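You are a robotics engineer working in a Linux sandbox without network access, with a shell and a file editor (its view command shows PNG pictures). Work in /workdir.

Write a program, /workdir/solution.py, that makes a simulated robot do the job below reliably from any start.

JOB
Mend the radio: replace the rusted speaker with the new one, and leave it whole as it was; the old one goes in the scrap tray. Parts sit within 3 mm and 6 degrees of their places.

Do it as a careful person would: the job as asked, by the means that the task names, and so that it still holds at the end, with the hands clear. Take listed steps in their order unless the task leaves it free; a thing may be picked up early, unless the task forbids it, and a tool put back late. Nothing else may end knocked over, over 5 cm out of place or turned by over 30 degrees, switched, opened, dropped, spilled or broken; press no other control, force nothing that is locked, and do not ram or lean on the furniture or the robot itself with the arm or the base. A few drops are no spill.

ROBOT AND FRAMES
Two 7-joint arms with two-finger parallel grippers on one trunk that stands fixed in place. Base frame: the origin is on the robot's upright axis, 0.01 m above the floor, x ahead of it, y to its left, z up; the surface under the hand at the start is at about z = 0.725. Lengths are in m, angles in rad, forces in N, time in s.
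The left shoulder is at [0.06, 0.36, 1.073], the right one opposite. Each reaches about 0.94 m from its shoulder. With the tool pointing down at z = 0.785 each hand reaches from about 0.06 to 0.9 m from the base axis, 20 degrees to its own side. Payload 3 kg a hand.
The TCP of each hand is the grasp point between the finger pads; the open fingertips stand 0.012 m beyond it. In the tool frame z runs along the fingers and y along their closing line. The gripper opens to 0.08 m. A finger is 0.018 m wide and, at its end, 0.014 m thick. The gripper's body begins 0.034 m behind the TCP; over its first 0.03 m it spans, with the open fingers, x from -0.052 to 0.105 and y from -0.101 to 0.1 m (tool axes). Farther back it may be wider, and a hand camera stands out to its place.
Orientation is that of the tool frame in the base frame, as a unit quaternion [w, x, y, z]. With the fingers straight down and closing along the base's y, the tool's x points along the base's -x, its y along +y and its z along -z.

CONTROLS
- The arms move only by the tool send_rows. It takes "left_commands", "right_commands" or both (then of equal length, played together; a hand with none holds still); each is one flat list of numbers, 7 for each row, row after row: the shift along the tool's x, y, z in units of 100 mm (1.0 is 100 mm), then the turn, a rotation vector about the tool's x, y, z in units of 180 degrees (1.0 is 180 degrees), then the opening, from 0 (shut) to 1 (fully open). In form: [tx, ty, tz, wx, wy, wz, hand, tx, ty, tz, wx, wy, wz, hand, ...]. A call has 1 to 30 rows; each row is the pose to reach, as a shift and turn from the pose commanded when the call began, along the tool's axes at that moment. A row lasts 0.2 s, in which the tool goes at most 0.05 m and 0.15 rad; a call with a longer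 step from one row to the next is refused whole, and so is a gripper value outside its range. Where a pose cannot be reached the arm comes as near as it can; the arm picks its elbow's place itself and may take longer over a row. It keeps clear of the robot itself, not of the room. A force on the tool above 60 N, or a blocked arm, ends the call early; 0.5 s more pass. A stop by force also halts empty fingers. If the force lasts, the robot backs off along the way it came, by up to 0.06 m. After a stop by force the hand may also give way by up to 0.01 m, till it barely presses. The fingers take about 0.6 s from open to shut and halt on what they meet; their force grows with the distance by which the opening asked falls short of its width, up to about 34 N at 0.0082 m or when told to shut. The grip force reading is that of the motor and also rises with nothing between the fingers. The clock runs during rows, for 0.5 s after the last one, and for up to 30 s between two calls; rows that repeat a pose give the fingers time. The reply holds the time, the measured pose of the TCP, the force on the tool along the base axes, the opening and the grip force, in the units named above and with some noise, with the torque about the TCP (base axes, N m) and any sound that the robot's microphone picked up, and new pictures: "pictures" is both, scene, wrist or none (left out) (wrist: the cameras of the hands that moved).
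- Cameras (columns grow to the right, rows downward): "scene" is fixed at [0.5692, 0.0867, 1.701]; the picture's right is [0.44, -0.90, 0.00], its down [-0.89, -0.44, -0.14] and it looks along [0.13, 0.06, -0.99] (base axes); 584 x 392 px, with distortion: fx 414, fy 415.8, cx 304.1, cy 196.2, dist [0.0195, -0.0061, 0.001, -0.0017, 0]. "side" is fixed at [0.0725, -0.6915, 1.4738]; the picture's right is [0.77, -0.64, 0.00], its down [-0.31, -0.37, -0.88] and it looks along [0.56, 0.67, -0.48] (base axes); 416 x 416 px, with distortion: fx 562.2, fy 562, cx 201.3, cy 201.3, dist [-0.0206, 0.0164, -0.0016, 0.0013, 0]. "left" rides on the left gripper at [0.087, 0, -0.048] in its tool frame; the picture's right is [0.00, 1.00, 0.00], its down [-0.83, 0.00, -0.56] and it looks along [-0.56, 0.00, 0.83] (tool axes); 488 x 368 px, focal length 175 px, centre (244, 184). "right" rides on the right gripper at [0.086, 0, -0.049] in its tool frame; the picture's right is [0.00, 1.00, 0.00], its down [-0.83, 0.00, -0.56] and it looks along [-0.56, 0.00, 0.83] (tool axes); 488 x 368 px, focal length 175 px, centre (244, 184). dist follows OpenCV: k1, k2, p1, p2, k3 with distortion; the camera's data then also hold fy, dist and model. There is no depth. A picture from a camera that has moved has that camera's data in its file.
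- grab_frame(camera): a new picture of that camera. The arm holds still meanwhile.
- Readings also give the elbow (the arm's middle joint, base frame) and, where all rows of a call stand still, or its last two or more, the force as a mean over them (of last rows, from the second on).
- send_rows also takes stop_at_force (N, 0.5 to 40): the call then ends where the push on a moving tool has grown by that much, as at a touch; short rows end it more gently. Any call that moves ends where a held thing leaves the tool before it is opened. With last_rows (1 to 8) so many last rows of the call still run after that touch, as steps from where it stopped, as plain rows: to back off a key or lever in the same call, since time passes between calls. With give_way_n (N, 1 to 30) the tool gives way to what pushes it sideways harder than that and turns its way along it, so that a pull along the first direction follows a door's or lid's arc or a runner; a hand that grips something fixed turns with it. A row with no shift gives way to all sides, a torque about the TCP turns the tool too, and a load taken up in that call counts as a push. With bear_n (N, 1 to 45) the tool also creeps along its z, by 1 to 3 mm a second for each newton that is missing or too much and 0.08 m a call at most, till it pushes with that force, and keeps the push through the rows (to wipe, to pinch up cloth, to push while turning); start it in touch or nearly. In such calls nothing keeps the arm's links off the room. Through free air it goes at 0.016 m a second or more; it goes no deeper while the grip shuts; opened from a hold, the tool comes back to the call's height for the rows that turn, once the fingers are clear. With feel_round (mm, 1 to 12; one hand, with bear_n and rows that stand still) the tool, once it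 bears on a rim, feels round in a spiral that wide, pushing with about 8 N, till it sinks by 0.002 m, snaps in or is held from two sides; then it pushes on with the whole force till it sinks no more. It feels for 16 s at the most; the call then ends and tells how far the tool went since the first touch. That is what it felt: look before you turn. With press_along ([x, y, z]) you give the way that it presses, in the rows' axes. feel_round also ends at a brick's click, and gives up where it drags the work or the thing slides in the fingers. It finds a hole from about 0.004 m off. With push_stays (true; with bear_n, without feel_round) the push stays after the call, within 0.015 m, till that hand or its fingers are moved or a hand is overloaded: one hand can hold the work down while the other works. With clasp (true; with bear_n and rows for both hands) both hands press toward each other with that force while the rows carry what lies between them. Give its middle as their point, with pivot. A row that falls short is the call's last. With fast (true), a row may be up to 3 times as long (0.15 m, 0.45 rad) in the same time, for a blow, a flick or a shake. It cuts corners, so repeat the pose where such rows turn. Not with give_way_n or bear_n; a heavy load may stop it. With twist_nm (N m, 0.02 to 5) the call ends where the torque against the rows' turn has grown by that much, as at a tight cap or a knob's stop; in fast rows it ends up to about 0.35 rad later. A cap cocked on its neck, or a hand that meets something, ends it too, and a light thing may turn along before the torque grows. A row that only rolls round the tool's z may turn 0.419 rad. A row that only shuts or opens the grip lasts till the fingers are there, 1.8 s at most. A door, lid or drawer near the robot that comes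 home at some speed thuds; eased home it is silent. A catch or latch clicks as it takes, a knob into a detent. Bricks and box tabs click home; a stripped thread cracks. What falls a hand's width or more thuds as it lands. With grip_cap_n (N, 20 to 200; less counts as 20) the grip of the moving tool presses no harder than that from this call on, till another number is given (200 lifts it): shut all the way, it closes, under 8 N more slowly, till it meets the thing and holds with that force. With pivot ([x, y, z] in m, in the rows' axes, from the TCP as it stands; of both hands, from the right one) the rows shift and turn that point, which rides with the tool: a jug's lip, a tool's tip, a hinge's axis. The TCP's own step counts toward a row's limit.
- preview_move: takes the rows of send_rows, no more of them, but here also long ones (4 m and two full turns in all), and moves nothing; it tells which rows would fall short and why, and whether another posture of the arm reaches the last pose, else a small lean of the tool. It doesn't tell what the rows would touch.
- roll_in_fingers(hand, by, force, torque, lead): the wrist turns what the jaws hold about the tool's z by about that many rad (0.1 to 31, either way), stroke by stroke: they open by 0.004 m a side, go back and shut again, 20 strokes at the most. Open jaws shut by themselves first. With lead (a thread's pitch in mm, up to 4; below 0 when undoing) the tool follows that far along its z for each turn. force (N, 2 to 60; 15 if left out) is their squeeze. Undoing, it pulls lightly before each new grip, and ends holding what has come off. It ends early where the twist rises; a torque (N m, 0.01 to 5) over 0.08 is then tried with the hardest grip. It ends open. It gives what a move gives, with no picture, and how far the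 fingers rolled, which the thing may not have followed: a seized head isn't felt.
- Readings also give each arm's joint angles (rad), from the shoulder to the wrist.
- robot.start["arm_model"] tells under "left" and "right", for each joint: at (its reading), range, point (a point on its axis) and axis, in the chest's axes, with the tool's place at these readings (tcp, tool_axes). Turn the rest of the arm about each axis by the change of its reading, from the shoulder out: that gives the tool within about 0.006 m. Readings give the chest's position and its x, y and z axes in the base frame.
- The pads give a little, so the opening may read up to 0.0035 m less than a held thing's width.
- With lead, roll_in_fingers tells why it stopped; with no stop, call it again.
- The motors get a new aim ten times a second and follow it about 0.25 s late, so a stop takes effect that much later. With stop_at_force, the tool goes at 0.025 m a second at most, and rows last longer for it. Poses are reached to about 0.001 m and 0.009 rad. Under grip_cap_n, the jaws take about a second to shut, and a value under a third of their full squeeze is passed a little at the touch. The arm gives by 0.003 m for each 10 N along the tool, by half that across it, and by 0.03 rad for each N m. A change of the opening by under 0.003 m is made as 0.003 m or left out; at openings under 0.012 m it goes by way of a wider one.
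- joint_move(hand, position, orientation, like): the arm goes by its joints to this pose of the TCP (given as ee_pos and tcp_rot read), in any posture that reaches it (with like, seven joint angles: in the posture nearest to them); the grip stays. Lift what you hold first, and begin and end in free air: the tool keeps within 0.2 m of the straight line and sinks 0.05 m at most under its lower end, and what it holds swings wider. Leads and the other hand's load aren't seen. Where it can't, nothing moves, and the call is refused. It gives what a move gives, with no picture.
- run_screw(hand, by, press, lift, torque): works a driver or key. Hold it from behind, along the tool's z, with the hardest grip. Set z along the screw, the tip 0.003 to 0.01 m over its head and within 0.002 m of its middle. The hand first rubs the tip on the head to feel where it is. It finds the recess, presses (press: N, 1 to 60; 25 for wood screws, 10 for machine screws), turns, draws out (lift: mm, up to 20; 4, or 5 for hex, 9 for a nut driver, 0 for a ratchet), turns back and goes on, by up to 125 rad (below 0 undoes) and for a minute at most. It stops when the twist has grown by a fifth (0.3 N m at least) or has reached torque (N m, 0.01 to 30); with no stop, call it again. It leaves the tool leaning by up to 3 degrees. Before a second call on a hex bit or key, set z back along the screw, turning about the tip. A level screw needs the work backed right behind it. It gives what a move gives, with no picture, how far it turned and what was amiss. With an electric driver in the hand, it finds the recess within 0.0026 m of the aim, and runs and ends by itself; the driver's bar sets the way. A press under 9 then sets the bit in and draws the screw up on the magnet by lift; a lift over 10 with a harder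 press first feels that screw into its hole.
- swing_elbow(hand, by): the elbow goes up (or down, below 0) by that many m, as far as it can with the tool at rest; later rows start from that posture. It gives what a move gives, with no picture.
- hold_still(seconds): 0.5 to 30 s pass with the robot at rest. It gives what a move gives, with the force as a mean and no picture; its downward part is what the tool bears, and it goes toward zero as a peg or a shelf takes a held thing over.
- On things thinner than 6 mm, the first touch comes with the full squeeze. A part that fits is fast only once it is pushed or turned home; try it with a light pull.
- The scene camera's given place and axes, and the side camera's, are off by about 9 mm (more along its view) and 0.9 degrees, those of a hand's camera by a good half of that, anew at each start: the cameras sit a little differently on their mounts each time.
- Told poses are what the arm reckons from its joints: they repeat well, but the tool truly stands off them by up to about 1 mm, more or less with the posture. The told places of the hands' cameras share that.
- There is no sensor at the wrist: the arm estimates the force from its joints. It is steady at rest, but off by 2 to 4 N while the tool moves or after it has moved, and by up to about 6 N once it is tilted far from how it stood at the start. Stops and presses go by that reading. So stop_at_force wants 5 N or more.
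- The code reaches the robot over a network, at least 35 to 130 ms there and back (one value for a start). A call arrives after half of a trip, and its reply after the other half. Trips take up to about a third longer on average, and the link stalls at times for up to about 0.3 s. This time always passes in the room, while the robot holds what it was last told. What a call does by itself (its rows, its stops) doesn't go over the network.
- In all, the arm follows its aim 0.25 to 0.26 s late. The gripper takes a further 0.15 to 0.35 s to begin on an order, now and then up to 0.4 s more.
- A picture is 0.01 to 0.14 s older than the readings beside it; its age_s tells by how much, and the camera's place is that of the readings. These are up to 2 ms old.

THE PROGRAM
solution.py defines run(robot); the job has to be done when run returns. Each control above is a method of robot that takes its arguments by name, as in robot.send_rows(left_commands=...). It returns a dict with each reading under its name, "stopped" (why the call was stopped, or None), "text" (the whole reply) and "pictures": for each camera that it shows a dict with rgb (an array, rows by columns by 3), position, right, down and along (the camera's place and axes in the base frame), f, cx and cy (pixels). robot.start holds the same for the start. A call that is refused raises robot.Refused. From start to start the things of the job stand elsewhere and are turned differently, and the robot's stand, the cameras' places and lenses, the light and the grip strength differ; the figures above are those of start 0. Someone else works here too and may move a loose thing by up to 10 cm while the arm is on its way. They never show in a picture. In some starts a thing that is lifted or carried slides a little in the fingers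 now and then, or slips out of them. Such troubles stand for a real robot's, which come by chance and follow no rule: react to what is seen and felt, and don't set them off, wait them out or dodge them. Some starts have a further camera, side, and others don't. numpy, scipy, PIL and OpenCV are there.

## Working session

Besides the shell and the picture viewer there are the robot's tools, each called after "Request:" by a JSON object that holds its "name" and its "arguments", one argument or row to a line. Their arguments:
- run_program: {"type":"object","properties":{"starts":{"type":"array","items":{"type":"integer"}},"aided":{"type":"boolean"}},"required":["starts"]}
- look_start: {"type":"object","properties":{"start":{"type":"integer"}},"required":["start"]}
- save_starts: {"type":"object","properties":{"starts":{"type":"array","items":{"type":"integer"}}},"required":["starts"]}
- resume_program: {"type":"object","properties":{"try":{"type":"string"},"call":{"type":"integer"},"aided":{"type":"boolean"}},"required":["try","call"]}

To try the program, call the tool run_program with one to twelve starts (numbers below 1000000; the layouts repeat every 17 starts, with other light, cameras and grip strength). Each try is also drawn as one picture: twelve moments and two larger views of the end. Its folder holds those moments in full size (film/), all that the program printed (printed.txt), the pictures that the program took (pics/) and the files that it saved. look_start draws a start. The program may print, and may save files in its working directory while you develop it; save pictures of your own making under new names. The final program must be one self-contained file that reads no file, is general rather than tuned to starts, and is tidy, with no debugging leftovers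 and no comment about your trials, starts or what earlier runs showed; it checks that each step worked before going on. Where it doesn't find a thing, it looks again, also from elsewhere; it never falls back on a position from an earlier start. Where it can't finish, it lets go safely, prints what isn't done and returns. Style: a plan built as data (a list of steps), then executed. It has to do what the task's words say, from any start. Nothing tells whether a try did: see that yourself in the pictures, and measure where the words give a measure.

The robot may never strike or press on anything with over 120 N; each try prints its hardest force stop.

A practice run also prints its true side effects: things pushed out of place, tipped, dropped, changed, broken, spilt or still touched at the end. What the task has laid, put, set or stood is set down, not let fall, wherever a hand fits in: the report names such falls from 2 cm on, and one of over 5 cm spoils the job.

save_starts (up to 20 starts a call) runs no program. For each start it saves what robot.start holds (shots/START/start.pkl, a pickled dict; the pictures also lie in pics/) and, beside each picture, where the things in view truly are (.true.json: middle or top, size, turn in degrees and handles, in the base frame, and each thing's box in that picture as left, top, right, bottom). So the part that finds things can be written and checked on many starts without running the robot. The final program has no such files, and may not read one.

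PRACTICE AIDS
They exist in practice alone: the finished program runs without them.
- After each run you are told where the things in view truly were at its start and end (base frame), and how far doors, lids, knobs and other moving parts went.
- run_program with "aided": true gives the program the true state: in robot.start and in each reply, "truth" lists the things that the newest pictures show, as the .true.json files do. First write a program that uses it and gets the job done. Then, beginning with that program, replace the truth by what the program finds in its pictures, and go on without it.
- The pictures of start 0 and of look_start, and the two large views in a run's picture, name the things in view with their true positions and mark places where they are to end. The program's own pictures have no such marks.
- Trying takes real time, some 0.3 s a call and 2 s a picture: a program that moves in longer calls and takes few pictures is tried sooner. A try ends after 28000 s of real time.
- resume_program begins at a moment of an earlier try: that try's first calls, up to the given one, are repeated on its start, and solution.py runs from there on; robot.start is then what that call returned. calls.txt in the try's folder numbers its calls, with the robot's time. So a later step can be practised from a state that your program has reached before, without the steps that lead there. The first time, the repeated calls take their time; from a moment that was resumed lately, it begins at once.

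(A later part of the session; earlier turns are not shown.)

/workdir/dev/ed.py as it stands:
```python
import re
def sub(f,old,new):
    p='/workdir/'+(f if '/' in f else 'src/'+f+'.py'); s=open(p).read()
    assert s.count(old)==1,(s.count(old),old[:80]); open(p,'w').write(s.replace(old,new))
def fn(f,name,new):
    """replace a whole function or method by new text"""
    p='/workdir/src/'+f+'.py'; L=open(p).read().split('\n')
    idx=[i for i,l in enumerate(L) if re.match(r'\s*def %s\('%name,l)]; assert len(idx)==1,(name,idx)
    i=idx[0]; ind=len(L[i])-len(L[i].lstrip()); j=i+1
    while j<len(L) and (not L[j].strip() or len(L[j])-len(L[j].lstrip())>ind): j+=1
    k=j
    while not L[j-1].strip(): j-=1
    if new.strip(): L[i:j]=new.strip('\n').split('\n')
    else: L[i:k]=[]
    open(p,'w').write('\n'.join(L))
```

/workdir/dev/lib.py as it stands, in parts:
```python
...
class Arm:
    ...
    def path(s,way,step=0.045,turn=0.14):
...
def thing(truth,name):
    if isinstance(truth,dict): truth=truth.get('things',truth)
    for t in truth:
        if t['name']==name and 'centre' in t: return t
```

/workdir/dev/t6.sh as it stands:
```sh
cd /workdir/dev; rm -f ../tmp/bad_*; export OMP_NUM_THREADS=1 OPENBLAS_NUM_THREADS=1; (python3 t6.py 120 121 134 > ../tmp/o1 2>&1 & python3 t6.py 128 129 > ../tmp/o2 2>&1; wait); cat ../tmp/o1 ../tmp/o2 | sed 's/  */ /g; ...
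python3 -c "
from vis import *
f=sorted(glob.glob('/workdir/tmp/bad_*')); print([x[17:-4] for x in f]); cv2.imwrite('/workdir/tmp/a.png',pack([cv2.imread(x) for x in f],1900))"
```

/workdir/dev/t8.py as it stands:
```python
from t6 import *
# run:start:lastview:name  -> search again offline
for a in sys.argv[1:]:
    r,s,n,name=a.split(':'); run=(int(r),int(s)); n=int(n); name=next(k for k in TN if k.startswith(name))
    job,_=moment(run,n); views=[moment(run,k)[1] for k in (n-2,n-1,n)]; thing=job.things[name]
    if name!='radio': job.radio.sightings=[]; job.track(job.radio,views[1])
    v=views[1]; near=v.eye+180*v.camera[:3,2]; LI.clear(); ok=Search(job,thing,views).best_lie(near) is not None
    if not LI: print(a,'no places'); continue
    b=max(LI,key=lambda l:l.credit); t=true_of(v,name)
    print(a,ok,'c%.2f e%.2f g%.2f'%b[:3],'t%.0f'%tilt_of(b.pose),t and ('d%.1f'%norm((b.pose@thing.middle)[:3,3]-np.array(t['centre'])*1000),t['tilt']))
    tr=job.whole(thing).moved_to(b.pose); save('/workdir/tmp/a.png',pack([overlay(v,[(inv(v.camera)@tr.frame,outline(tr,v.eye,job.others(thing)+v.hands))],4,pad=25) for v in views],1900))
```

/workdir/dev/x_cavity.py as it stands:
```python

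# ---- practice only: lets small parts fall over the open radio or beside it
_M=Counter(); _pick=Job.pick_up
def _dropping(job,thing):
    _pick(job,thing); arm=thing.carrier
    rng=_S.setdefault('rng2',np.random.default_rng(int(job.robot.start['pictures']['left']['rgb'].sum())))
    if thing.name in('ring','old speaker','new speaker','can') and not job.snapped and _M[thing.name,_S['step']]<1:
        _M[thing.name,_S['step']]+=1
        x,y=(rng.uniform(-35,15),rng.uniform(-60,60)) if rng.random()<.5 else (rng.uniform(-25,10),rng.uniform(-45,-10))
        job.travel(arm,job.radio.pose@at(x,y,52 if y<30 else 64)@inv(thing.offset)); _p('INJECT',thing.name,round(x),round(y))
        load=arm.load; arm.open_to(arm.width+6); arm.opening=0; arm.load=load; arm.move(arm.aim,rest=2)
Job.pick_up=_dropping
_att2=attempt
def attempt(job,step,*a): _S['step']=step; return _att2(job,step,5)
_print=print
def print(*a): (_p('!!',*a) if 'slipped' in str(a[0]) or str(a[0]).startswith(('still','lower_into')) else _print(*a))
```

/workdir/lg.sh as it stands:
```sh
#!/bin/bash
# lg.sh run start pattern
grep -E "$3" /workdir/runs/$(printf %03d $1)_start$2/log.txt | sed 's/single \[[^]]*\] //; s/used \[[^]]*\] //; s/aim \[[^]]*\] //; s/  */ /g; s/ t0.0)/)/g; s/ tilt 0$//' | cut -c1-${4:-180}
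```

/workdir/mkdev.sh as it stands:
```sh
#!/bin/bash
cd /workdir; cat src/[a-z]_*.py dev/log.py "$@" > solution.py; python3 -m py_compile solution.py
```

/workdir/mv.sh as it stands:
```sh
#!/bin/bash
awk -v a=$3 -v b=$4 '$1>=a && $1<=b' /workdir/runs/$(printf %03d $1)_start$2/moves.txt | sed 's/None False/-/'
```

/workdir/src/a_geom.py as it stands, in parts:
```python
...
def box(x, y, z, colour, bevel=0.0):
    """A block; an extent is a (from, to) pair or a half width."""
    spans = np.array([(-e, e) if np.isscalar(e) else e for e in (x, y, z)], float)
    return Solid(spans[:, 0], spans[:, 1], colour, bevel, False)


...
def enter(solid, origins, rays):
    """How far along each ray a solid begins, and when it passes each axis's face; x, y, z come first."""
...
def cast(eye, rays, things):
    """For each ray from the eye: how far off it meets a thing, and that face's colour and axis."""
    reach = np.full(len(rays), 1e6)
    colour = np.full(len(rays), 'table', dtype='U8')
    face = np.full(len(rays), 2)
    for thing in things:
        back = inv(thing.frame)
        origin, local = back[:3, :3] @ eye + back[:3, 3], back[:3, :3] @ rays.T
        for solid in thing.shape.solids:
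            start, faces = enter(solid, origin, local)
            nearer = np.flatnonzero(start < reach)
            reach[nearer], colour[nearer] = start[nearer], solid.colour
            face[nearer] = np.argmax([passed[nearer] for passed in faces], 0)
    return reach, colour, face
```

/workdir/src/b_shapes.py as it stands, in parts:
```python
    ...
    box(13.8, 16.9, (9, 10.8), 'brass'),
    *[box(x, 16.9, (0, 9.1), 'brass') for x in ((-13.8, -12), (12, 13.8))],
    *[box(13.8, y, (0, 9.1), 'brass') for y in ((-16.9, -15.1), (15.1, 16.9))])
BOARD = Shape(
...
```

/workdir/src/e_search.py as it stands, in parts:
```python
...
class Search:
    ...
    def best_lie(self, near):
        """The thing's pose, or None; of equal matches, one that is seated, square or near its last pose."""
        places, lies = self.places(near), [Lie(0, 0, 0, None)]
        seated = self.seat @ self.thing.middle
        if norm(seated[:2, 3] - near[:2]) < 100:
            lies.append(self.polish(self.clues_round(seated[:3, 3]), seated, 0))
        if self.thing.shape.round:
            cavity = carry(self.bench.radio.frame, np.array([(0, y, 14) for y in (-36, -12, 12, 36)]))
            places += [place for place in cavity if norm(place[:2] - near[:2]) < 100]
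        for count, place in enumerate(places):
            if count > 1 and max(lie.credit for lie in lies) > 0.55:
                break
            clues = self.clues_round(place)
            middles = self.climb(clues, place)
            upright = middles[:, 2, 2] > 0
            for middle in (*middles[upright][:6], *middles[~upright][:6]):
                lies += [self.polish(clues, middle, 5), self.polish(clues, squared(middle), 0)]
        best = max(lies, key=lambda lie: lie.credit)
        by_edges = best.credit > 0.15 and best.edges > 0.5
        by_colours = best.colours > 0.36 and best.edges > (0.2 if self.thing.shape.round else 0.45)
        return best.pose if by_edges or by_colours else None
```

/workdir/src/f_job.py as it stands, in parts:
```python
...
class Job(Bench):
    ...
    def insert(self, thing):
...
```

View /workdir/tmp/a.png

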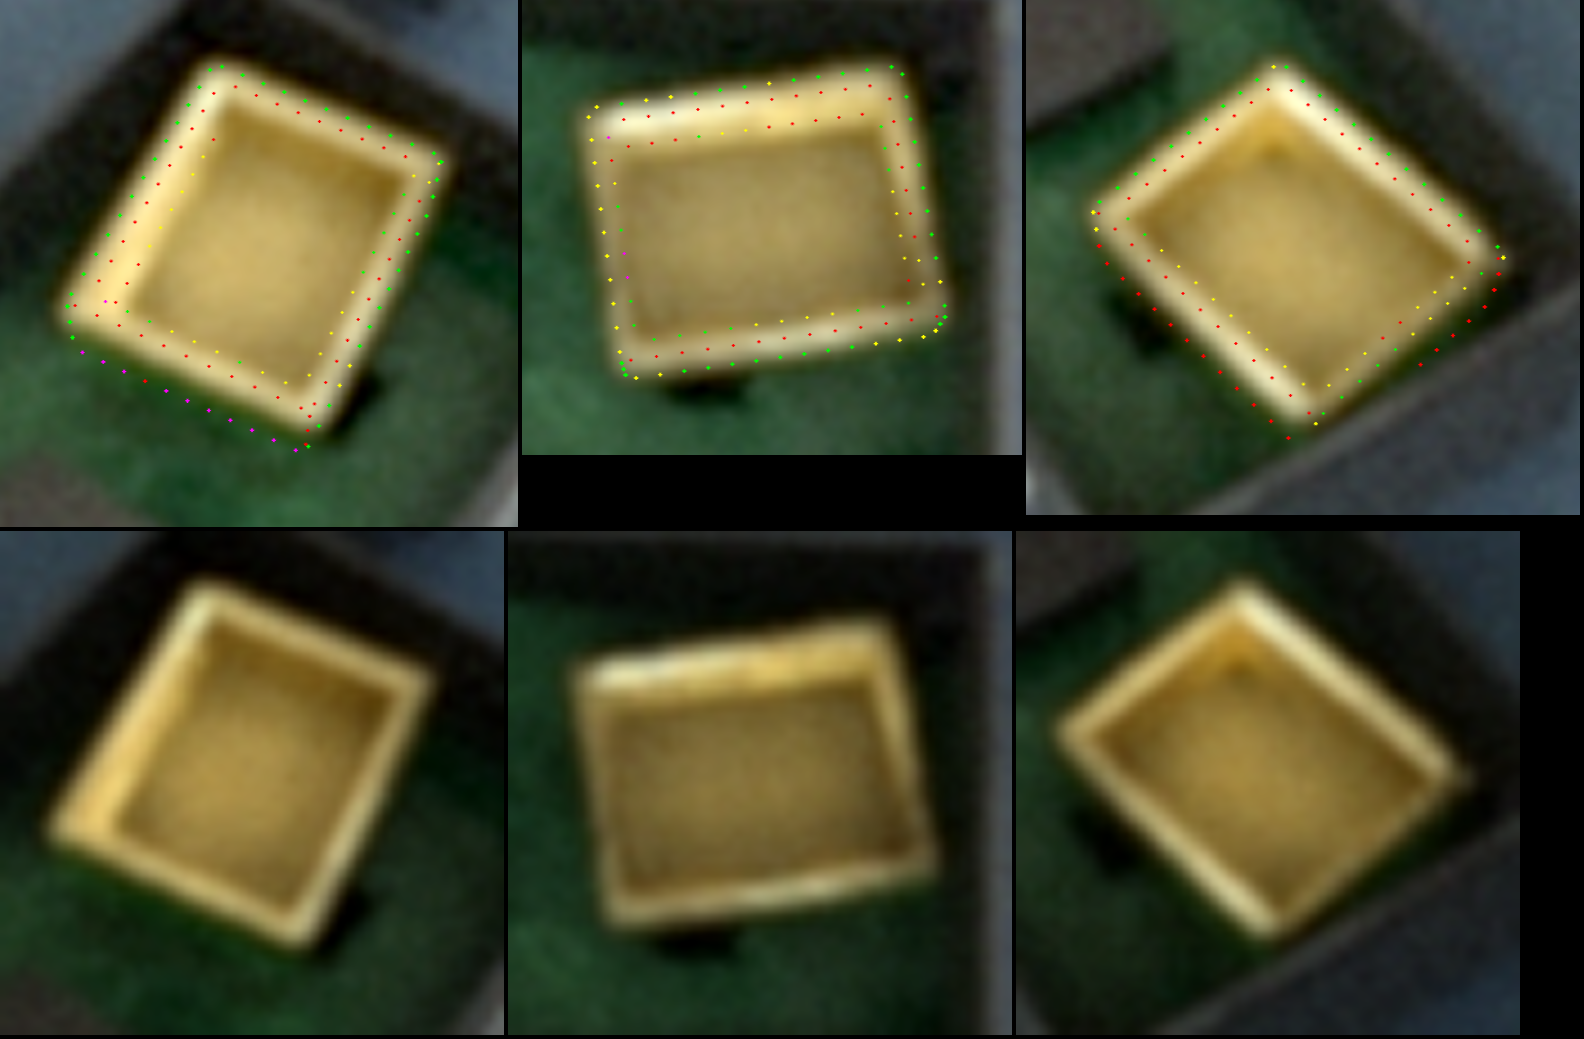

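```bash
cd /workdir && cat > tmp/e.py <<'E'
import sys; sys.path.insert(0,'/workdir/dev')
from ed import *
sub('b_shapes','''((-13.8, -12), (12, 13.8))],''','''((-13.8, -11.3), (11.3, 13.8))],''')
sub('b_shapes','''((-16.9, -15.1), (15.1, 16.9))])''','''((-16.9, -14.4), (14.4, 16.9))],
    box(11.35, 14.45, (-0.05, 0.05), 'any'))''')
sub('e_spinch','''        for solid in thing.shape.solids:
            grown = solid._replace(low=solid.low - margin, high=solid.high + margin)
            travel = np.minimum(travel, enter(grown, origins, rays)[0].min(0))''','''        for solid in thing.shape.solids:
            if solid.colour != 'any':
                grown = solid._replace(low=solid.low - margin, high=solid.high + margin)
                travel = np.minimum(travel, enter(grown, origins, rays)[0].min(0))''')
E
python3 tmp/e.py; ./lg.sh 38 125 'lie.*can'; cd dev; sed -i "s/    print(a,ok,/    print(a,ok,'alt %.2f'%max(l.credit for l in LI if l.pose[2,2]*b.pose[2,2]<0),/" t8.py; python3 t8.py 38:126:35:can 38:126:38:can 38:126:44:can 38:126:50:can 38:126:64:can 37:122:71:can 37:123:120:can; bash t6.sh
```

```text
 187 lie v35 can True c0.46 e0.78 g0.22 tilt 101 at [-20. -24. 34.] alt c0.34 t76 TRUE d[ 0.6 -0.4 0.8] yaw+0.7 tilt 82
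 206 lie v40 can True c1.11 e0.87 g0.49 tilt 180 at [-69. 660. 5.] alt c0.86 t8 TRUE d[-0.6 -0.2 0.1] yaw-1.6 tilt 180
 239 lie v44 can True c0.88 e0.88 g0.50 tilt 0 at [ 43. -114. 5.] alt c0.58 t180 TRUE d[ 0. -0.4 0.4] yaw-1.1
 552 lie v119 can True c0.74 e0.88 g0.41 tilt 45 at [-14. -54. 35.] alt c0.45 t145 TRUE d[-0.4 0.1 0.7] yaw-1.1 tilt 46
 570 lie v124 can True c0.84 e0.95 g0.41 tilt 12 at [-51. 255. 7.] alt c0.53 t180 TRUE d[-0.3 0.2 1.6] yaw+1.2
 586 lie v128 can True c0.87 e0.92 g0.47 tilt 11 at [-52. 255. 7.] alt c0.56 t180 TRUE d[ 0. -0.1 1.5] yaw+0.6
 602 lie v132 can True c0.88 e0.91 g0.50 tilt 0 at [-52. 256. 6.] alt c0.61 t180 TRUE d[ 0.1 -0.3 1. ] yaw+0.0
38:126:35:can True alt 0.64 c0.74 e0.80 g0.38 t174 ('d1.1', 180)
38:126:38:can True alt 0.62 c0.77 e0.78 g0.37 t180 ('d1.1', 180)
38:126:44:can True alt 0.65 c0.89 e0.82 g0.38 t180 ('d1.4', 180)
38:126:50:can True alt 0.64 c0.80 e0.82 g0.34 t171 ('d1.2', 180)
38:126:64:can True alt 0.70 c0.97 e0.82 g0.45 t180 ('d0.5', 180)
37:122:71:can True alt 0.65 c0.86 e0.94 g0.40 t0 None
37:123:120:can True alt 0.38 c0.81 e0.91 g0.41 t18 ('d2.8', 0)
120 clip c0.62/0.35 e0.97 g0.25 d1.2 t0/0 | l 5 (y-44 t0) w19 o33 d7.5 lie t0 z0.0 (y-180 t0) rests 0s
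120 battery c0.57/0.52 e0.86 g0.40 d1.2 t0/0 | l 5 (y40 t0) w53 o67 d9.0 lie t0 z0.0 (y90 t0) rests 0s
120 chassis c0.74/0.54 e0.98 g0.38 d0.8 t0/0 | l 5 (y-5 t0) w34 o48 d9.0 lie t0 z0.0 (y0 t0) 0s
120 can c1.33/0.84 e0.96 g0.39 d0.9 t171/180 | l 42 (y-77 t8) w2 o11 d6.6 HO [('7', '(y-0 t0)', 'w31 o45 d9.0')] 1s
120 board c0.81/0.43 e0.96 g0.30 d0.4 t0/0 | l 6 (y-2 t0) w26 o40 d7.2 lie t0 z0.0 (y0 t0) rests 0s
120 ring c0.78/0.21 e0.96 g0.20 d1.0 t0/0 | 1s
120 old speaker c0.75/0.49 e0.99 g0.38 d0.8 t180/180 | 1s
120 new speaker c0.84/0.67 e0.96 g0.35 d0.9 t0/0 | l 6 (y-27 t0) w20 o34 d7.1 lie t0 z0.0 (y-30 t0) 1s
121 clip c0.58/0.39 e0.96 g0.26 d1.3 t169/169 | l 46 (y-9 t0) w25 o39 d9.0 HO [('5', '(y-0 t0)', 'w20 o34 d8.0')] 0s
121 battery c0.71/0.61 e0.78 g0.49 d1.3 t0/0 | l 5 (y-101 t0) w56 o70 d9.0 lie t0 z0.0 (y-90 t0) rests 0s
121 chassis c0.70/0.48 e0.96 g0.38 d1.4 t0/0 | l 5 (y-10 t0) w36 o50 d9.0 lie t0 z0.0 (y0 t0) 0s
121 can c0.96/0.58 e0.98 g0.47 d0.7 t1/0 | l 8 (y-11 t1) w33 o47 d7.5 lie t0 z0.0 (y0 t0) rests 1s
121 board c1.01/0.65 e0.98 g0.32 d0.7 t0/0 | l 5 (y3 t0) w28 o42 d7.7 lie t0 z0.0 (y0 t0) rests 0s
121 ring c0.77/0.48 e0.96 g0.21 d0.8 t0/0 | 1s
121 old speaker c0.69/0.50 e0.92 g0.27 d1.0 t0/0 | l 24 (y-58 t0) w21 o26 d4.4 lie t0 z0.0 (y-15 t0) 1s
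121 new speaker c0.71/0.59 e0.96 g0.26 d1.4 t0/0 | 1s
134 clip c0.45/0.14 e0.97 g0.18 d1.9 t0/0 | l 5 (y69 t0) w19 o33 d7.8 lie t0 z0.0 (y-0 t0) rests 0s
134 battery c0.74/0.66 e0.81 g0.47 d1.3 t0/0 | l 5 (y82 t0) w55 o69 d9.0 lie t0 z0.0 (y90 t0) rests 0s
134 chassis c0.68/0.45 e0.98 g0.36 d1.2 t12/13 | l 5 (y5 t3) w35 o49 d9.0 lie t0 z0.0 (y0 t11) 0s
134 can c0.79/0.57 e0.82 g0.33 d0.9 t90/90 | l 19 (y-3 t35) w32 o46 d9.0 lie t0 z6.4 (y-0 t55) 0s
134 board c1.02/0.74 e0.96 g0.36 d0.5 t0/0 | l 5 (y-98 t0) w21 o35 d7.5 lie t0 z0.0 (y-90 t0) 0s
134 ring c0.18/0.11 e0.86 g-0.00 d54.5 t81/58 | 0s
134 old speaker c0.69/0.55 e0.94 g0.32 d0.9 t0/0 | l 6 (y-44 t0) w21 o35 d7.3 lie t0 z0.0 (y-60 t0) rests 1s
134 new speaker c0.68/0.42 e1.00 g0.38 d0.9 t168/165 | 1s
128 clip c0.63/0.53 e0.97 g0.26 d0.4 t175/175 | l 43 (y124 t1) w26 o40 d7.6 HO [('5', '(y-0 t0)', 'w20 o34 d8.1')] 0s
128 battery c0.69/0.61 e0.78 g0.50 d0.9 t0/0 | l 5 (y-99 t0) w57 o71 d9.0 lie t0 z0.0 (y-90 t0) rests 0s
128 chassis c0.68/0.51 e0.97 g0.37 d1.1 t10/12 | l 6 (y-30 t4) w36 o50 d9.0 lie t0 z0.0 (y-0 t9) 0s
128 can c0.38/0.26 e0.78 g0.20 d8.1 t117/90 | l 29 (y-11 t36) w27 o41 d9.0 lie t22 z8.0 (y-90 t61) 1s
128 board c0.47/0.31 e0.75 g0.29 d0.9 t26/26 | l 8 (y17 t0) w28 o42 d6.6 lie t0 z0.0 (y-0 t26) 0s
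128 ring c0.75/0.34 e0.89 g0.26 d0.7 t0/0 | l 16 (y22 t0) w29 o34 d6.9 lie t0 z0.0 (y-150 t0) 1s
128 old speaker c0.57/0.38 e0.82 g0.37 d1.5 t180/166 | 1s
128 new speaker c0.64/0.56 e0.92 g0.30 d0.6 t17/17 | 1s
129 clip c0.40/0.22 e0.97 g0.16 d0.8 t180/180 | 0s
129 battery c0.77/0.70 e0.83 g0.52 d0.9 t1/0 | l 7 (y-120 t12) w55 o69 d9.0 lie t0 z0.0 (y-90 t12) rests 0s
129 chassis c0.70/0.52 e0.98 g0.39 d0.6 t4/4 | l 6 (y-8 t4) w35 o49 d9.0 lie t0 z0.0 (y-0 t1) 0s
129 can c1.14/0.79 e0.95 g0.27 d0.4 t180/180 | l 37 (y-87 t0) w32 o46 d9.0 HO [('10', '(y-0 t0)', 'w32 o46 d9.0')] 1s
129 board c1.02/0.77 e0.96 g0.37 d0.8 t0/0 | l 5 (y65 t0) w21 o35 d7.5 lie t0 z0.0 (y90 t0) 0s
129 ring c0.83/0.33 e0.98 g0.27 d0.4 t180/177 | 1s
129 old speaker c0.81/0.62 e1.00 g0.39 d0.6 t180/180 | 1s
129 new speaker c0.26/0.23 e0.79 g0.08 d38.7 t0/138 | 1s
['120_can', '128_can', '128_old', '129_new', '134_rin']
```

```bash
cd /workdir && cat > tmp/e.py <<'E'
import sys; sys.path.insert(0,'/workdir/dev')
from ed import *
sub('e_search','best.credit > 0.15 and best.edges > 0.5','best.credit > 0.15 and best.edges > 0.5 and best.colours > 0.09')
E
python3 tmp/e.py; sed -i 's/52 if y<30 else 64/52 if y<30 else 64/; s/arm.open_to(arm.width+6)/arm.open_to(arm.width+8); arm.rise(12)/' dev/x_cavity.py; ./mkdev.sh dev/x_cavity.py
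```

```text
(no output)
```

Request:
{"name": "run_program", "arguments": {
  "starts": [124,126,127,130],
  "aided": true
}}

```text
start 124: the program ran to its end; ended at 513 s after 311 calls; force stops 5, the hardest at 74 N; side effects: mend case was pushed out of place; picture: runs/039_start124/film.png
truly, at the start (base frame, m): new speaker middle [0.68, -0.02, 0.74], turned -125.0 degrees; radio chassis middle [0.784, 0.223, 0.783], turned -92.0 degrees; flat battery pack middle [0.783, 0.198, 0.785], turned -92.0 degrees; belt clip middle [0.785, 0.258, 0.799], turned -92.0 degrees; scrap tray top [0.693, 0.447, 0.737], turned -92.0 degrees; log book middle [0.588, -0.259, 0.742], turned -88.0 degrees; scrap tray middle [0.693, 0.447, 0.744], turned -92.0 degrees; radio housing middle [0.785, 0.276, 0.771], turned -92.0 degrees
truly, at the end (base frame, m): new speaker middle [0.68, -0.02, 0.74], turned -125.0 degrees; radio chassis middle [0.66, 0.144, 0.775], turned -97.0 degrees; flat battery pack middle [0.597, 0.008, 0.742], turned -92.0 degrees; belt clip middle [0.596, 0.472, 0.739], turned -93.0 degrees; scrap tray top [0.693, 0.447, 0.737], turned -92.0 degrees; scrap tray middle [0.693, 0.447, 0.744], turned -92.0 degrees; yellow t-shirt middle [0.771, -0.396, 0.738], its own corners (two of the hem, then the upper outer ends) [[0.994, -0.127, 0.735], [0.973, -0.624, 0.735], [0.631, -0.758, 0.736], [0.932, -0.106, 0.736]], the middle of its top edge [0.901, -0.489, 0.739], 61% lying open; log book middle [0.588, -0.259, 0.742], turned -88.0 degrees; radio housing middle [0.665, 0.197, 0.763], turned -97.0 degrees; torch middle [0.772, -0.748, 0.777], turned -92.0 degrees; earpiece case middle [0.852, -0.741, 0.745], turned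 -92.0 degrees
[135] take out chassis: stopped in row 2 (right hand): the force on the tool passed its limit at 60 N (the readings are from after the stop); the commanded 
[174] take out chassis: stopped in row 2 (right hand): the force on the tool passed its limit at 61 N (the readings are from after the stop); the commanded 
[216] take out chassis: stopped in row 2 (right hand): the force on the tool passed its limit at 61 N (the readings are from after the stop); the commanded 
[224] UNWIND left [-0.986, 0.311, 0.805] [-0.799, 0.264, 0.607]
[266] take out chassis: stopped in row 2 (right hand): the force on the tool passed its limit at 61 N (the readings are from after the stop); the commanded 
[311] UNWIND left [-1.079, 0.344, 0.901] [-0.798, 0.264, 0.602]
[311] Not done: take out chassis, take out can, take out board, take out ring, scrap old speaker, put in new speaker, put in ring, put in board, put in can,
calls 311 pics 34 sim 513 real 478

start 126: the program ran to its end; ended at 1260 s after 495 calls; force stops 0; side effects: mend case was pushed out of place; picture: runs/039_start126/film.png
truly, at the start (base frame, m): new speaker middle [0.752, -0.012, 0.747], turned -73.0 degrees; radio chassis middle [0.812, 0.209, 0.792], turned -92.0 degrees; flat battery pack middle [0.811, 0.183, 0.793], turned -92.0 degrees; belt clip middle [0.813, 0.246, 0.809], turned -92.0 degrees; scrap tray top [0.719, 0.432, 0.744], turned -92.0 degrees; scrap tray middle [0.719, 0.432, 0.751], turned -92.0 degrees
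truly, at the end (base frame, m): new speaker middle [0.637, -0.12, 0.747], turned -73.0 degrees; speaker retainer middle [0.687, 0.169, 0.75], turned -143.0 degrees; circuit board middle [0.733, 0.6, 0.746], turned -92.0 degrees; shield can middle [0.612, 0.009, 0.746], turned -92.0 degrees; radio chassis middle [0.644, 0.649, 0.75], turned -92.0 degrees; flat battery pack middle [0.707, -0.04, 0.749], turned -92.0 degrees; belt clip middle [0.629, 0.488, 0.746], turned -92.0 degrees; rusted speaker middle [0.693, 0.133, 0.75], turned -96.0 degrees; scrap tray top [0.719, 0.432, 0.744], turned -92.0 degrees; scrap tray middle [0.719, 0.432, 0.751], turned -92.0 degrees; log book middle [0.62, -0.275, 0.748], turned -88.0 degrees; yellow t-shirt middle [0.806, -0.41, 0.745], its own corners (two of the hem, then the upper outer ends) [[1.026, -0.139, 0.742], [1.009, -0.636, 0.742], [0.669, -0.773, 0.742], [0.963, -0.118, 0.742]], the middle of its top edge [0.936, -0.502, 0.746], 61% lying open; radio housing middle [0.701, 0.221, 0.771], turned -96.0 degrees; torch middle [0.809, -0.761, 0.788], turned -92.0 degrees; earpiece case middle [0.889, -0.754, 0.753], turned -92.0 degrees
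[222] HANDOVER can
[280] DRAG ring
[290] DRAG ring
[300] DRAG ring
[310] DRAG ring
[320] DRAG ring
[324] take out ring: no hand can get at the ring
[331] DRAG ring
[341] DRAG ring
[351] DRAG ring
[361] DRAG ring
[371] DRAG ring
[375] take out ring: no hand can get at the ring
[397] DRAG ring
[407] DRAG ring
[417] DRAG ring
[427] DRAG ring
[437] DRAG ring
[441] take out ring: no hand can get at the ring
[448] DRAG ring
[458] DRAG ring
[468] DRAG ring
[478] DRAG ring
[488] DRAG ring
[492] take out ring: no hand can get at the ring
[495] Not done: take out ring, scrap old speaker, put in new speaker, put in ring, put in board, put in can, put in chassis, put in battery, put in clip, ra
calls 495 pics 114 sim 1260 real 1198

start 127: the program ran to its end; ended at 699 s after 315 calls; force stops 0; side effects: mend case was pushed out of place; picture: runs/039_start127/film.png
truly, at the start (base frame, m): new speaker middle [0.626, -0.054, 0.75], turned -77.0 degrees; radio chassis middle [0.793, 0.159, 0.793], turned -97.0 degrees; flat battery pack middle [0.79, 0.135, 0.794], turned -97.0 degrees; belt clip middle [0.797, 0.195, 0.809], turned -97.0 degrees; scrap tray top [0.719, 0.39, 0.747], turned -97.0 degrees; log book middle [0.562, -0.307, 0.752], turned -93.0 degrees; scrap tray middle [0.719, 0.39, 0.754], turned -97.0 degrees; radio housing middle [0.797, 0.212, 0.781], turned -97.0 degrees
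truly, at the end (base frame, m): new speaker middle [0.626, -0.054, 0.75], turned -77.0 degrees; speaker retainer middle [0.683, 0.155, 0.756], turned 161.0 degrees; circuit board middle [0.763, 0.544, 0.749], turned -96.0 degrees; shield can middle [0.595, 0.026, 0.749], turned -175.0 degrees; radio chassis middle [0.661, 0.568, 0.753], turned -97.0 degrees; flat battery pack middle [0.61, -0.151, 0.752], turned -97.0 degrees; belt clip middle [0.629, 0.417, 0.749], turned -97.0 degrees; rusted speaker middle [0.681, 0.102, 0.753], turned -94.0 degrees; scrap tray top [0.719, 0.39, 0.747], turned -97.0 degrees; yellow t-shirt middle [0.736, -0.457, 0.748], its own corners (two of the hem, then the upper outer ends) [[0.977, -0.205, 0.745], [0.92, -0.699, 0.745], [0.57, -0.807, 0.746], [0.916, -0.179, 0.746]], the middle of its top edge [0.858, -0.559, 0.749], 61% lying open; scrap tray middle [0.719, 0.39, 0.754], turned -97.0 degrees; log book middle [0.562, -0.307, 0.752], turned -93.0 degrees; radio housing middle [0.686, 0.185, 0.773], turned -94.0 degrees; torch middle [0.71, -0.808, 0.79], turned -97.0 degrees; earpiece case middle [0.791, -0.807, 0.755], turned -97.0 degrees
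[169] take out can: the can came to rest too high
[217] take out ring: the fingers missed the ring
[232] take out ring: the fingers missed the ring
[261] take out ring: the fingers missed the ring
[268] DRAG ring
[278] DRAG ring
[288] DRAG ring
[298] DRAG ring
[308] DRAG ring
[312] take out ring: no hand can get at the ring
[315] Not done: take out ring, scrap old speaker, put in new speaker, put in ring, put in board, put in can, put in chassis, put in battery, put in clip, ra
calls 315 pics 72 sim 698 real 600

start 130: the program ran to its end; ended at 1035 s after 456 calls; force stops 0; side effects: mend case was pushed out of place; picture: runs/039_start130/film.png
truly, at the start (base frame, m): new speaker middle [0.766, 0.022, 0.747], turned -94.0 degrees; radio chassis middle [0.788, 0.271, 0.789], turned -88.0 degrees; flat battery pack middle [0.789, 0.247, 0.791], turned -88.0 degrees; belt clip middle [0.787, 0.307, 0.806], turned -88.0 degrees; scrap tray top [0.681, 0.488, 0.744], turned -88.0 degrees; log book middle [0.629, -0.224, 0.75], turned -84.0 degrees; scrap tray middle [0.681, 0.488, 0.751], turned -88.0 degrees
truly, at the end (base frame, m): new speaker middle [0.628, -0.087, 0.747], turned -94.0 degrees; speaker retainer middle [0.65, 0.202, 0.75], turned -101.0 degrees; circuit board middle [0.717, 0.648, 0.745], turned -88.0 degrees; shield can middle [0.601, 0.032, 0.746], turned -94.0 degrees; radio chassis middle [0.629, 0.648, 0.75], turned -88.0 degrees; flat battery pack middle [0.724, 0.016, 0.749], turned -89.0 degrees; belt clip middle [0.587, 0.44, 0.746], turned -87.0 degrees; rusted speaker middle [0.644, 0.171, 0.75], turned -86.0 degrees; scrap tray top [0.681, 0.488, 0.744], turned -88.0 degrees; scrap tray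 middle [0.681, 0.488, 0.751], turned -88.0 degrees; radio housing middle [0.637, 0.255, 0.769], turned -86.0 degrees; log book middle [0.629, -0.224, 0.75], turned -84.0 degrees; yellow t-shirt middle [0.823, -0.347, 0.745], its own corners (two of the hem, then the upper outer ends) [[1.025, -0.061, 0.742], [1.041, -0.558, 0.742], [0.711, -0.717, 0.744], [0.961, -0.045, 0.743]], the middle of its top edge [0.96, -0.43, 0.746], 61% lying open; torch middle [0.85, -0.697, 0.79], turned -88.0 degrees; earpiece case middle [0.93, -0.684, 0.751], turned -88.0 degrees
[122] UNWIND left [-0.855, 0.257, 0.663] [-0.853, 0.258, 0.663]
[241] DRAG ring
[251] DRAG ring
[261] DRAG ring
[271] DRAG ring
[281] DRAG ring
[285] take out ring: no hand can get at the ring
[292] DRAG ring
[302] DRAG ring
[312] DRAG ring
[322] DRAG ring
[332] DRAG ring
[336] take out ring: no hand can get at the ring
[358] DRAG ring
[368] DRAG ring
[378] DRAG ring
[388] DRAG ring
[398] DRAG ring
[402] take out ring: no hand can get at the ring
[409] DRAG ring
[419] DRAG ring
[429] DRAG ring
[439] DRAG ring
[449] DRAG ring
[453] take out ring: no hand can get at the ring
[456] Not done: take out ring, scrap old speaker, put in new speaker, put in ring, put in board, put in can, put in chassis, put in battery, put in clip, ra
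calls 456 pics 111 sim 1035 real 974
```

```bash
cd /workdir && ./mv.sh 39 124 116 138 | cut -c1-150; ./lg.sh 39 124 'grasp chassis|touch_down|POP|track.*radio|text' 150 | awk '$1>100' | head -20; ./lg.sh 38 124 'POP|grasp chassis'; a=$(./lg.sh 38 124 'grasp chassis' | head -1| awk '{print $1}'); ./mv.sh 38 124 $a $((a+16)) | cut -c1-150
```

```text
116 right strain 2 - aim (655.0 164.4 777.3 y87.5 t36.0) pose (655.9 165.0 785.8 y87.7 t36.3) F -1 -3 14.8 w 40.0 j 0.3 1.1 0.5
117 left strain 2 - aim (657.0 201.6 790.3 y-92.5 t34.0) pose (657.1 201.8 788.6 y-92.5 t33.9) F 3 -0 -5.8 w 27.6 j -0.8 1.0 0.9
118 right strain 2 - aim (654.9 164.0 774.3 y87.5 t36.0) pose (655.8 165.0 785.4 y87.6 t36.4) F -4 -2 19.9 w 40.0 j 0.3 1.1 0.5
119 left strain 2 - aim (657.5 201.6 792.8 y-92.5 t34.0) pose (657.0 201.8 788.6 y-92.5 t33.9) F 6 -0 -13.9 w 27.6 j -0.8 1.0 0.9
120 right strain 4 - aim (654.3 163.7 769.3 y87.5 t36.0) pose (655.7 165.0 785.1 y87.7 t36.5) F -4 -3 26.6 w 40.0 j 0.3 1.1 0.5
121 right strain 3 - aim (653.7 163.3 766.3 y87.5 t36.0) pose (655.6 165.0 785.0 y87.8 t36.6) F -6 -4 32.0 w 40.0 j 0.3 1.1 0.5
122 left strain 2 - aim (658.4 201.5 795.2 y-92.5 t34.0) pose (657.1 201.9 788.6 y-92.5 t33.9) F 5 0 -18.3 w 27.6 j -0.8 1.0 0.9
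123 right strain 3 - aim (652.8 162.7 762.8 y87.5 t36.0) pose (655.7 165.0 784.8 y87.7 t36.7) F -6 -4 36.8 w 40.0 j 0.3 1.1 0.5
124 right strain 2 - aim (651.9 162.2 761.0 y87.5 t36.0) pose (655.6 165.0 784.7 y87.8 t37.0) F -2 -0 38.9 w 40.0 j 0.3 1.1 0.5
125 right strain 1 - aim (651.7 162.1 759.9 y87.5 t36.0) pose (655.6 165.0 784.6 y87.8 t37.0) F -2 -0 40.1 w 40.0 j 0.3 1.1 0.5
126 left strain 2 - aim (659.1 201.5 797.7 y-92.5 t34.0) pose (657.1 201.9 788.7 y-92.5 t33.9) F 4 1 -25.4 w 27.6 j -0.8 1.0 0.9
127 right strain 3 - aim (651.4 162.1 755.5 y87.5 t36.0) pose (656.0 164.7 784.1 y87.7 t37.1) F -6 -3 48.2 w 40.0 j 0.3 1.1 0.5
128 right strain 2 - aim (650.5 161.7 754.0 y87.5 t36.0) pose (656.0 164.7 784.1 y87.7 t37.1) F -4 -1 49.2 w 40.0 j 0.3 1.1 0.5
129 right strain 1 - aim (649.9 161.5 752.8 y87.5 t36.0) pose (655.9 164.7 784.0 y87.7 t37.1) F -1 2 49.6 w 40.0 j 0.3 1.1 0.5
130 left strain 2 - aim (659.7 201.7 800.1 y-92.5 t34.0) pose (657.1 201.8 788.7 y-92.6 t33.9) F 6 0 -30.6 w 27.6 j -0.8 1.0 0.9
131 right strain 2 - aim (649.8 161.7 750.9 y87.5 t36.0) pose (656.4 164.6 783.0 y87.7 t37.2) F -5 0 52.4 w 37.9 j 0.3 1.1 0.5
132 left strain 2 - aim (660.6 201.8 802.6 y-92.5 t34.0) pose (657.1 201.5 788.9 y-92.7 t33.9) F 1 1 -38.0 w 27.6 j -0.8 1.1 0.9
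133 left strain 2 - aim (660.8 202.0 805.0 y-92.5 t34.0) pose (657.3 200.8 790.3 y-92.8 t33.8) F 3 1 -41.5 w 27.6 j -0.8 1.0 0.9
134 left strain 2 - aim (661.3 202.2 807.5 y-92.5 t34.0) pose (657.1 200.3 792.1 y-92.9 t33.9) F 4 -1 -44.5 w 27.6 j -0.8 1.0 0.9
136 left open_to 2 - aim (659.1 198.7 794.9 y-93.2 t34.0) pose (659.3 198.6 794.6 y-93.1 t34.1) F -2 -0 -5.3 w 27.4 j -0.8 1.0 0.9
137 left rise 13 7 True aim (659.1 198.7 790.3 y-93.2 t34.0) pose (659.5 199.0 790.3 y-93.3 t34.1) F 0 -2 -2.5 w 27.4 j -0.8 1.1 0.9
138 left open_to 2 - aim (658.9 199.0 790.2 y-93.0 t33.9) pose (658.3 199.7 790.1 y-92.7 t33.9) F 0 -0 0.1 w 35.5 j -0.8 1.0 0.9
 104 track v26 radio True (654.6 152.4 733.6 y-2.5) joint [1.74 0.74 0.36] e0.76 c0.90 e0.88 c0.88 TRUE d[ 0.6 -0.3 0.1] yaw-0.5
 109 touch_down right dz -0.3
 113 grasp chassis left (49, 7, 28, -90, 34) dw -0.4 off [-0.21 -0.36 0.42]
 135 text: ['stopped in row 2 (right hand): the force on the tool passed its limit at 60 N (the readings are from after the stop); the commanded pose 
 143 track v27 radio True (655.5 150.0 733.6 y-3.3) joint [ 1.05 -2.37 -0.75] e0.64 c0.91 e0.91 c0.85 TRUE d[0.2 0.2 0.1] yaw-0.3
 149 touch_down right dz -0.3
 153 grasp chassis left (49, 7, 28, -90, 34) dw -0.4 off [0.07 0.51 0.11]
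 174 text: ['stopped in row 2 (right hand): the force on the tool passed its limit at 61 N (the readings are from after the stop); the commanded pose 
 182 track v28 radio True (660.0 147.6 733.6 y-5.9) joint [ 4.64 -2.09 -2.57] e0.66 c0.85 e0.88 c0.90 TRUE d[ 0.1 -0.2 0.1] yaw+0.1
 188 touch_down right dz -0.3
 193 grasp chassis left (49, 7, 28, -90, 34) dw -0.6 off [-0.02 0.21 -0.31]
 216 text: ['stopped in row 2 (right hand): the force on the tool passed its limit at 61 N (the readings are from after the stop); the commanded pose 
 226 track v29 radio True (659.9 145.6 733.6 y-5.9) joint [ 0.11 -1.97 -0.05] e0.72 c0.79 e0.92 c0.87 TRUE d[ 0.1 -0.2 0.1] yaw+0.1
 234 track v33 radio True (660.0 145.8 733.6 y-5.9) joint [ 0.05 0.21 -0.02] e0.81 c0.82 e0.82 c0.82 TRUE d[ 0.2 -0. 0.1] yaw+0.1
 240 touch_down right dz -0.2
 244 grasp chassis left (49, 7, 28, -90, 34) dw -0.4 off [-0.23 -0.3 0.31]
 266 text: ['stopped in row 2 (right hand): the force on the tool passed its limit at 61 N (the readings are from after the stop); the commanded pose 
 274 track v34 radio True (660.0 144.9 733.6 y-6.1) joint [ 0.13 -0.91 -0.21] e0.60 c0.83 e0.86 c0.86 TRUE d[0.4 0.1 0.1] yaw-0.1
 280 touch_down right dz -0.3
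 284 grasp chassis left (49, 7, 28, -90, 34) dw -0.4 off [-0.47 -0.19 -0.01]
 74 POP clip -2.0
 103 POP battery -13.6
 120 grasp chassis left (49, 7, 28, -90, 34) dw -0.4 off [-0.06 -0.08 0.2 ]
 143 POP chassis -31.1
120 left open_to 2 - aim (657.2 201.1 788.5 y-92.7 t33.9) pose (657.1 201.2 788.6 y-92.6 t33.8) F 1 1 -0.1 w 27.6 j -0.7 1.0 0.9
121 right strain 4 - aim (655.1 165.1 783.2 y87.2 t36.0) pose (655.0 165.3 786.4 y87.1 t36.1) F -3 -2 7.1 w 39.9 j 0.3 1.1 0.5
122 right strain 3 - aim (654.7 164.7 780.1 y87.2 t36.0) pose (655.3 165.4 786.0 y87.1 t36.3) F -5 -2 12.5 w 39.9 j 0.3 1.1 0.5
123 left strain 2 - aim (657.3 201.2 790.2 y-92.6 t33.9) pose (657.2 201.2 788.6 y-92.6 t33.8) F 4 1 -4.7 w 27.6 j -0.7 1.0 0.9
124 right strain 3 - aim (654.0 164.4 776.4 y87.2 t36.0) pose (655.3 165.4 785.7 y87.1 t36.4) F -4 -1 17.2 w 39.9 j 0.3 1.1 0.5
125 right strain 2 - aim (653.4 164.2 774.4 y87.2 t36.0) pose (655.3 165.3 785.5 y87.1 t36.4) F -3 -0 19.9 w 39.9 j 0.3 1.1 0.5
126 left strain 2 - aim (657.9 201.4 792.7 y-92.6 t33.9) pose (657.2 201.2 788.7 y-92.6 t33.7) F 4 1 -12.1 w 27.6 j -0.7 1.0 0.9
127 right strain 4 - aim (652.9 164.2 769.5 y87.2 t36.0) pose (655.2 165.1 785.1 y87.0 t36.5) F -5 -2 28.6 w 39.9 j 0.3 1.1 0.5
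128 right strain 2 - aim (652.2 163.9 767.6 y87.2 t36.0) pose (655.2 165.1 784.9 y87.0 t36.5) F -5 -3 30.3 w 39.9 j 0.3 1.1 0.5
129 right strain 2 - aim (651.4 163.5 766.3 y87.2 t36.0) pose (655.2 165.1 784.9 y87.1 t36.6) F -3 -1 31.6 w 39.9 j 0.3 1.1 0.5
130 left strain 2 - aim (658.5 201.5 795.1 y-92.6 t33.9) pose (657.2 201.2 788.7 y-92.6 t33.7) F 6 1 -17.6 w 27.6 j -0.7 1.0 0.9
131 right strain 3 - aim (650.9 163.3 762.6 y87.2 t36.0) pose (655.4 165.2 784.5 y87.2 t36.8) F -4 1 37.7 w 39.9 j 0.3 1.1 0.5
132 right strain 2 - aim (650.4 163.4 761.0 y87.2 t36.0) pose (655.4 165.2 784.4 y87.2 t36.8) F -4 -1 39.8 w 39.9 j 0.3 1.1 0.5
133 left strain 2 - aim (659.4 201.7 797.6 y-92.6 t33.9) pose (657.1 201.2 788.7 y-92.6 t33.7) F 5 0 -22.1 w 27.6 j -0.7 1.0 0.9
134 right strain 3 - aim (649.8 163.2 757.8 y87.2 t36.0) pose (655.3 165.2 784.2 y87.1 t36.9) F -4 -1 44.3 w 39.9 j 0.3 1.1 0.5
135 right strain 2 - aim (649.2 163.0 756.1 y87.2 t36.0) pose (655.0 165.0 783.7 y87.1 t36.9) F -5 -2 47.8 w 39.9 j 0.3 1.1 0.6
136 left strain 2 - aim (660.2 201.7 800.0 y-92.6 t33.9) pose (657.2 201.2 788.7 y-92.5 t33.7) F 3 3 -30.6 w 27.6 j -0.7 1.0 0.9
```

```bash
cd /workdir && ./mv.sh 38 124 137 143 | cut -c1-130; ./mv.sh 39 124 168 173 | cut -c1-130;  ./mv.sh 39 124 210 215 | cut -c1-130; ./mv.sh 39 124 260 265 | cut -c1-130; for p in clip battery chassis; do echo $p $(grep -H "POP $p" runs/0[23]*/log.txt | sed 's/.*_start\([0-9]*\).*POP [a-z]* /\1 /' | sort -k1,1n -k2,2g | awk '!s[$1]++{print $2"("$1")"}' | sort -g); done; grep -h "bear_down" runs/0[23]*/log.txt | awk '{print $4, NF-4}' | sort -gr | head -12 | tr '\n' ';'
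```

```text
137 right strain 2 - aim (648.5 162.8 753.6 y87.2 t36.0) pose (655.1 165.0 783.6 y87.1 t37.0) F -4 -1 50.7 w 39.9 j 0.3 1.1 0.6
138 right strain 2 - aim (647.9 162.6 752.1 y87.2 t36.0) pose (655.1 164.9 783.4 y87.0 t37.1) F -3 -0 53.4 w 39.9 j 0.3 1.1 0.6
139 left strain 2 - aim (660.6 202.2 802.5 y-92.6 t33.9) pose (657.5 200.2 794.0 y-92.8 t33.5) F -2 -1 -31.1 w 27.6 j -0.7 1.0 0.9
140 left pull_off 3 - aim (657.1 201.2 794.0 y-92.6 t33.8) pose (657.6 200.5 792.7 y-92.8 t34.3) F 3 -1 -15.4 w 27.6 j -0.8 1.0 0.
141 right pull_off 12 - aim (655.5 164.9 817.3 y87.3 t36.0) pose (656.1 164.4 815.6 y87.4 t36.0) F 0 -0 -3.0 w 39.9 j 0.3 1.1 0.5
142 right stand_by 17 - aim (620.2 -480.1 953.8 y45.0 t0.1) pose (620.7 -480.5 954.0 y45.1 t0.3) F 1 -0 -0.2 w 39.9 j -0.3 0.2 0.1
143 left rise 9 - aim (657.1 201.3 829.6 y-92.6 t33.8) pose (657.0 201.7 830.2 y-92.6 t33.8) F -0 -1 -0.7 w 27.6 j -0.8 1.0 1.0
168 right strain 2 - aim (650.3 160.6 752.0 y86.7 t36.0) pose (658.0 162.2 783.0 y86.6 t37.0) F -4 -2 50.6 w 37.6 j 0.3 1.1 0.6
169 right strain 2 - aim (649.7 160.3 750.4 y86.7 t36.0) pose (658.0 162.2 783.0 y86.7 t37.1) F -2 -0 53.0 w 37.6 j 0.3 1.1 0.6
170 left strain 2 - aim (660.6 199.2 800.0 y-93.2 t34.1) pose (658.4 198.6 788.3 y-93.1 t34.1) F 5 1 -35.8 w 27.6 j -0.7 1.0 0.9
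171 left strain 2 - aim (661.4 199.3 802.4 y-93.2 t34.1) pose (658.4 198.5 788.4 y-93.2 t34.1) F 5 1 -39.7 w 27.6 j -0.7 1.0 0.9
172 left strain 2 - aim (662.1 199.4 804.9 y-93.2 t34.1) pose (659.5 197.6 791.6 y-93.5 t33.9) F -1 -0 -46.2 w 27.6 j -0.7 1.0 0.9
173 left strain 2 - aim (661.9 199.4 807.3 y-93.2 t34.1) pose (659.9 197.3 793.4 y-93.6 t34.1) F -0 -3 -47.2 w 27.4 j -0.7 1.0 0.9
210 right strain 2 - aim (654.9 157.8 750.9 y84.2 t36.1) pose (662.8 160.3 783.0 y84.0 t37.5) F -2 1 52.0 w 37.4 j 0.3 1.1 0.6
211 left strain 2 - aim (667.6 196.3 799.6 y-95.8 t33.9) pose (664.7 195.8 788.3 y-95.9 t33.8) F 2 1 -31.4 w 27.4 j -0.7 1.1 0.9
212 left strain 2 - aim (667.9 196.4 802.1 y-95.8 t33.9) pose (664.6 195.8 788.4 y-95.8 t33.7) F 5 -1 -36.2 w 27.4 j -0.7 1.1 0.9
213 left strain 2 - aim (668.7 196.2 804.5 y-95.8 t33.9) pose (664.8 195.4 789.0 y-95.9 t33.5) F 4 -0 -41.4 w 27.4 j -0.7 1.0 0.9
214 left strain 2 - aim (669.3 196.2 807.0 y-95.8 t33.9) pose (664.8 194.9 790.4 y-95.9 t33.5) F 4 -0 -44.8 w 27.4 j -0.7 1.0 0.9
215 left strain 2 - aim (669.9 196.2 809.4 y-95.8 t33.9) pose (664.6 194.4 791.7 y-95.9 t33.7) F 5 -1 -47.7 w 27.4 j -0.7 1.0 0.9
260 right strain 1 - aim (656.2 155.5 751.7 y84.0 t36.3) pose (663.0 158.3 782.9 y84.0 t37.2) F -2 -1 51.3 w 37.4 j 0.2 1.2 0.6
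261 left strain 2 - aim (667.9 195.4 799.9 y-95.8 t34.1) pose (665.5 195.0 788.6 y-95.8 t34.1) F 3 3 -30.6 w 27.6 j -0.8 1.1 1.0
262 right strain 1 - aim (656.0 155.4 750.4 y84.0 t36.3) pose (663.0 158.2 782.9 y84.0 t37.2) F -3 -3 53.7 w 37.4 j 0.2 1.2 0.6
263 left strain 2 - aim (668.3 195.8 802.4 y-95.8 t34.1) pose (665.4 195.0 788.6 y-95.8 t34.1) F 6 0 -35.8 w 27.6 j -0.8 1.1 1.0
264 left strain 2 - aim (669.2 195.8 804.8 y-95.8 t34.1) pose (665.3 194.8 789.0 y-95.8 t34.0) F 4 2 -41.8 w 27.6 j -0.8 1.1 1.0
265 left strain 2 - aim (669.8 196.1 807.3 y-95.8 t34.1) pose (665.6 194.6 790.2 y-95.9 t34.0) F 6 -1 -44.2 w 27.6 j -0.8 1.1 1.0
clip -37.0(126) -25.5(106) -15.6(114) -13.2(125) -11.9(122) -11.2(127) -11.1(111) -10.5(128) -10.4(104) -10.4(105) -8.0(115) -7.7(110) -7.3(107) -6.6(121) -6.5(130) -5.9(108) -5.4(112) -4.7(134) -4.0(5) -2.7(109) -2.2(103) -2.2(124) -1.9(123) -1.6(102) -1.6(117) -1.4(113) -1.4(129) -1.3(120) -0.3(116)
battery -35.3(126) -33.3(102) -30.8(106) -29.5(117) -29.0(114) -26.2(105) -22.7(130) -21.9(110) -20.6(112) -20.6(113) -19.7(119) -19.7(128) -19.6(129) -19.1(134) -17.6(116) -17.1(125) -15.7(107) -14.1(120) -13.6(124) -12.4(111) -11.8(109) -10.7(127) -10.6(104) -10.0(118) -9.5(115) -5.0(108) -4.3(5) -3.3(123) -2.9(121)
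chassis -35.2(117) -32.7(130) -32.2(109) -31.1(124) -26.4(105) -25.4(125) -23.8(126) -23.3(114) -21.4(119) -18.9(134) -17.9(129) -17.2(102) -15.0(110) -13.9(5) -13.1(128) -12.0(104) -12.0(121) -11.2(116) -10.5(122) -9.4(113) -9.0(115) -7.6(112) -7.1(107) -6.9(118) -4.3(106) -4.1(111) -3.6(108) -3.4(120) -2.2(127) -1.0(123)
48.6 0;45.7 2;44.1 3;43.6 2;43.3 2;41.6 2;41.6 1;41.0 2;40.9 2;40.7 2;40.5 2;40.4 1;
```

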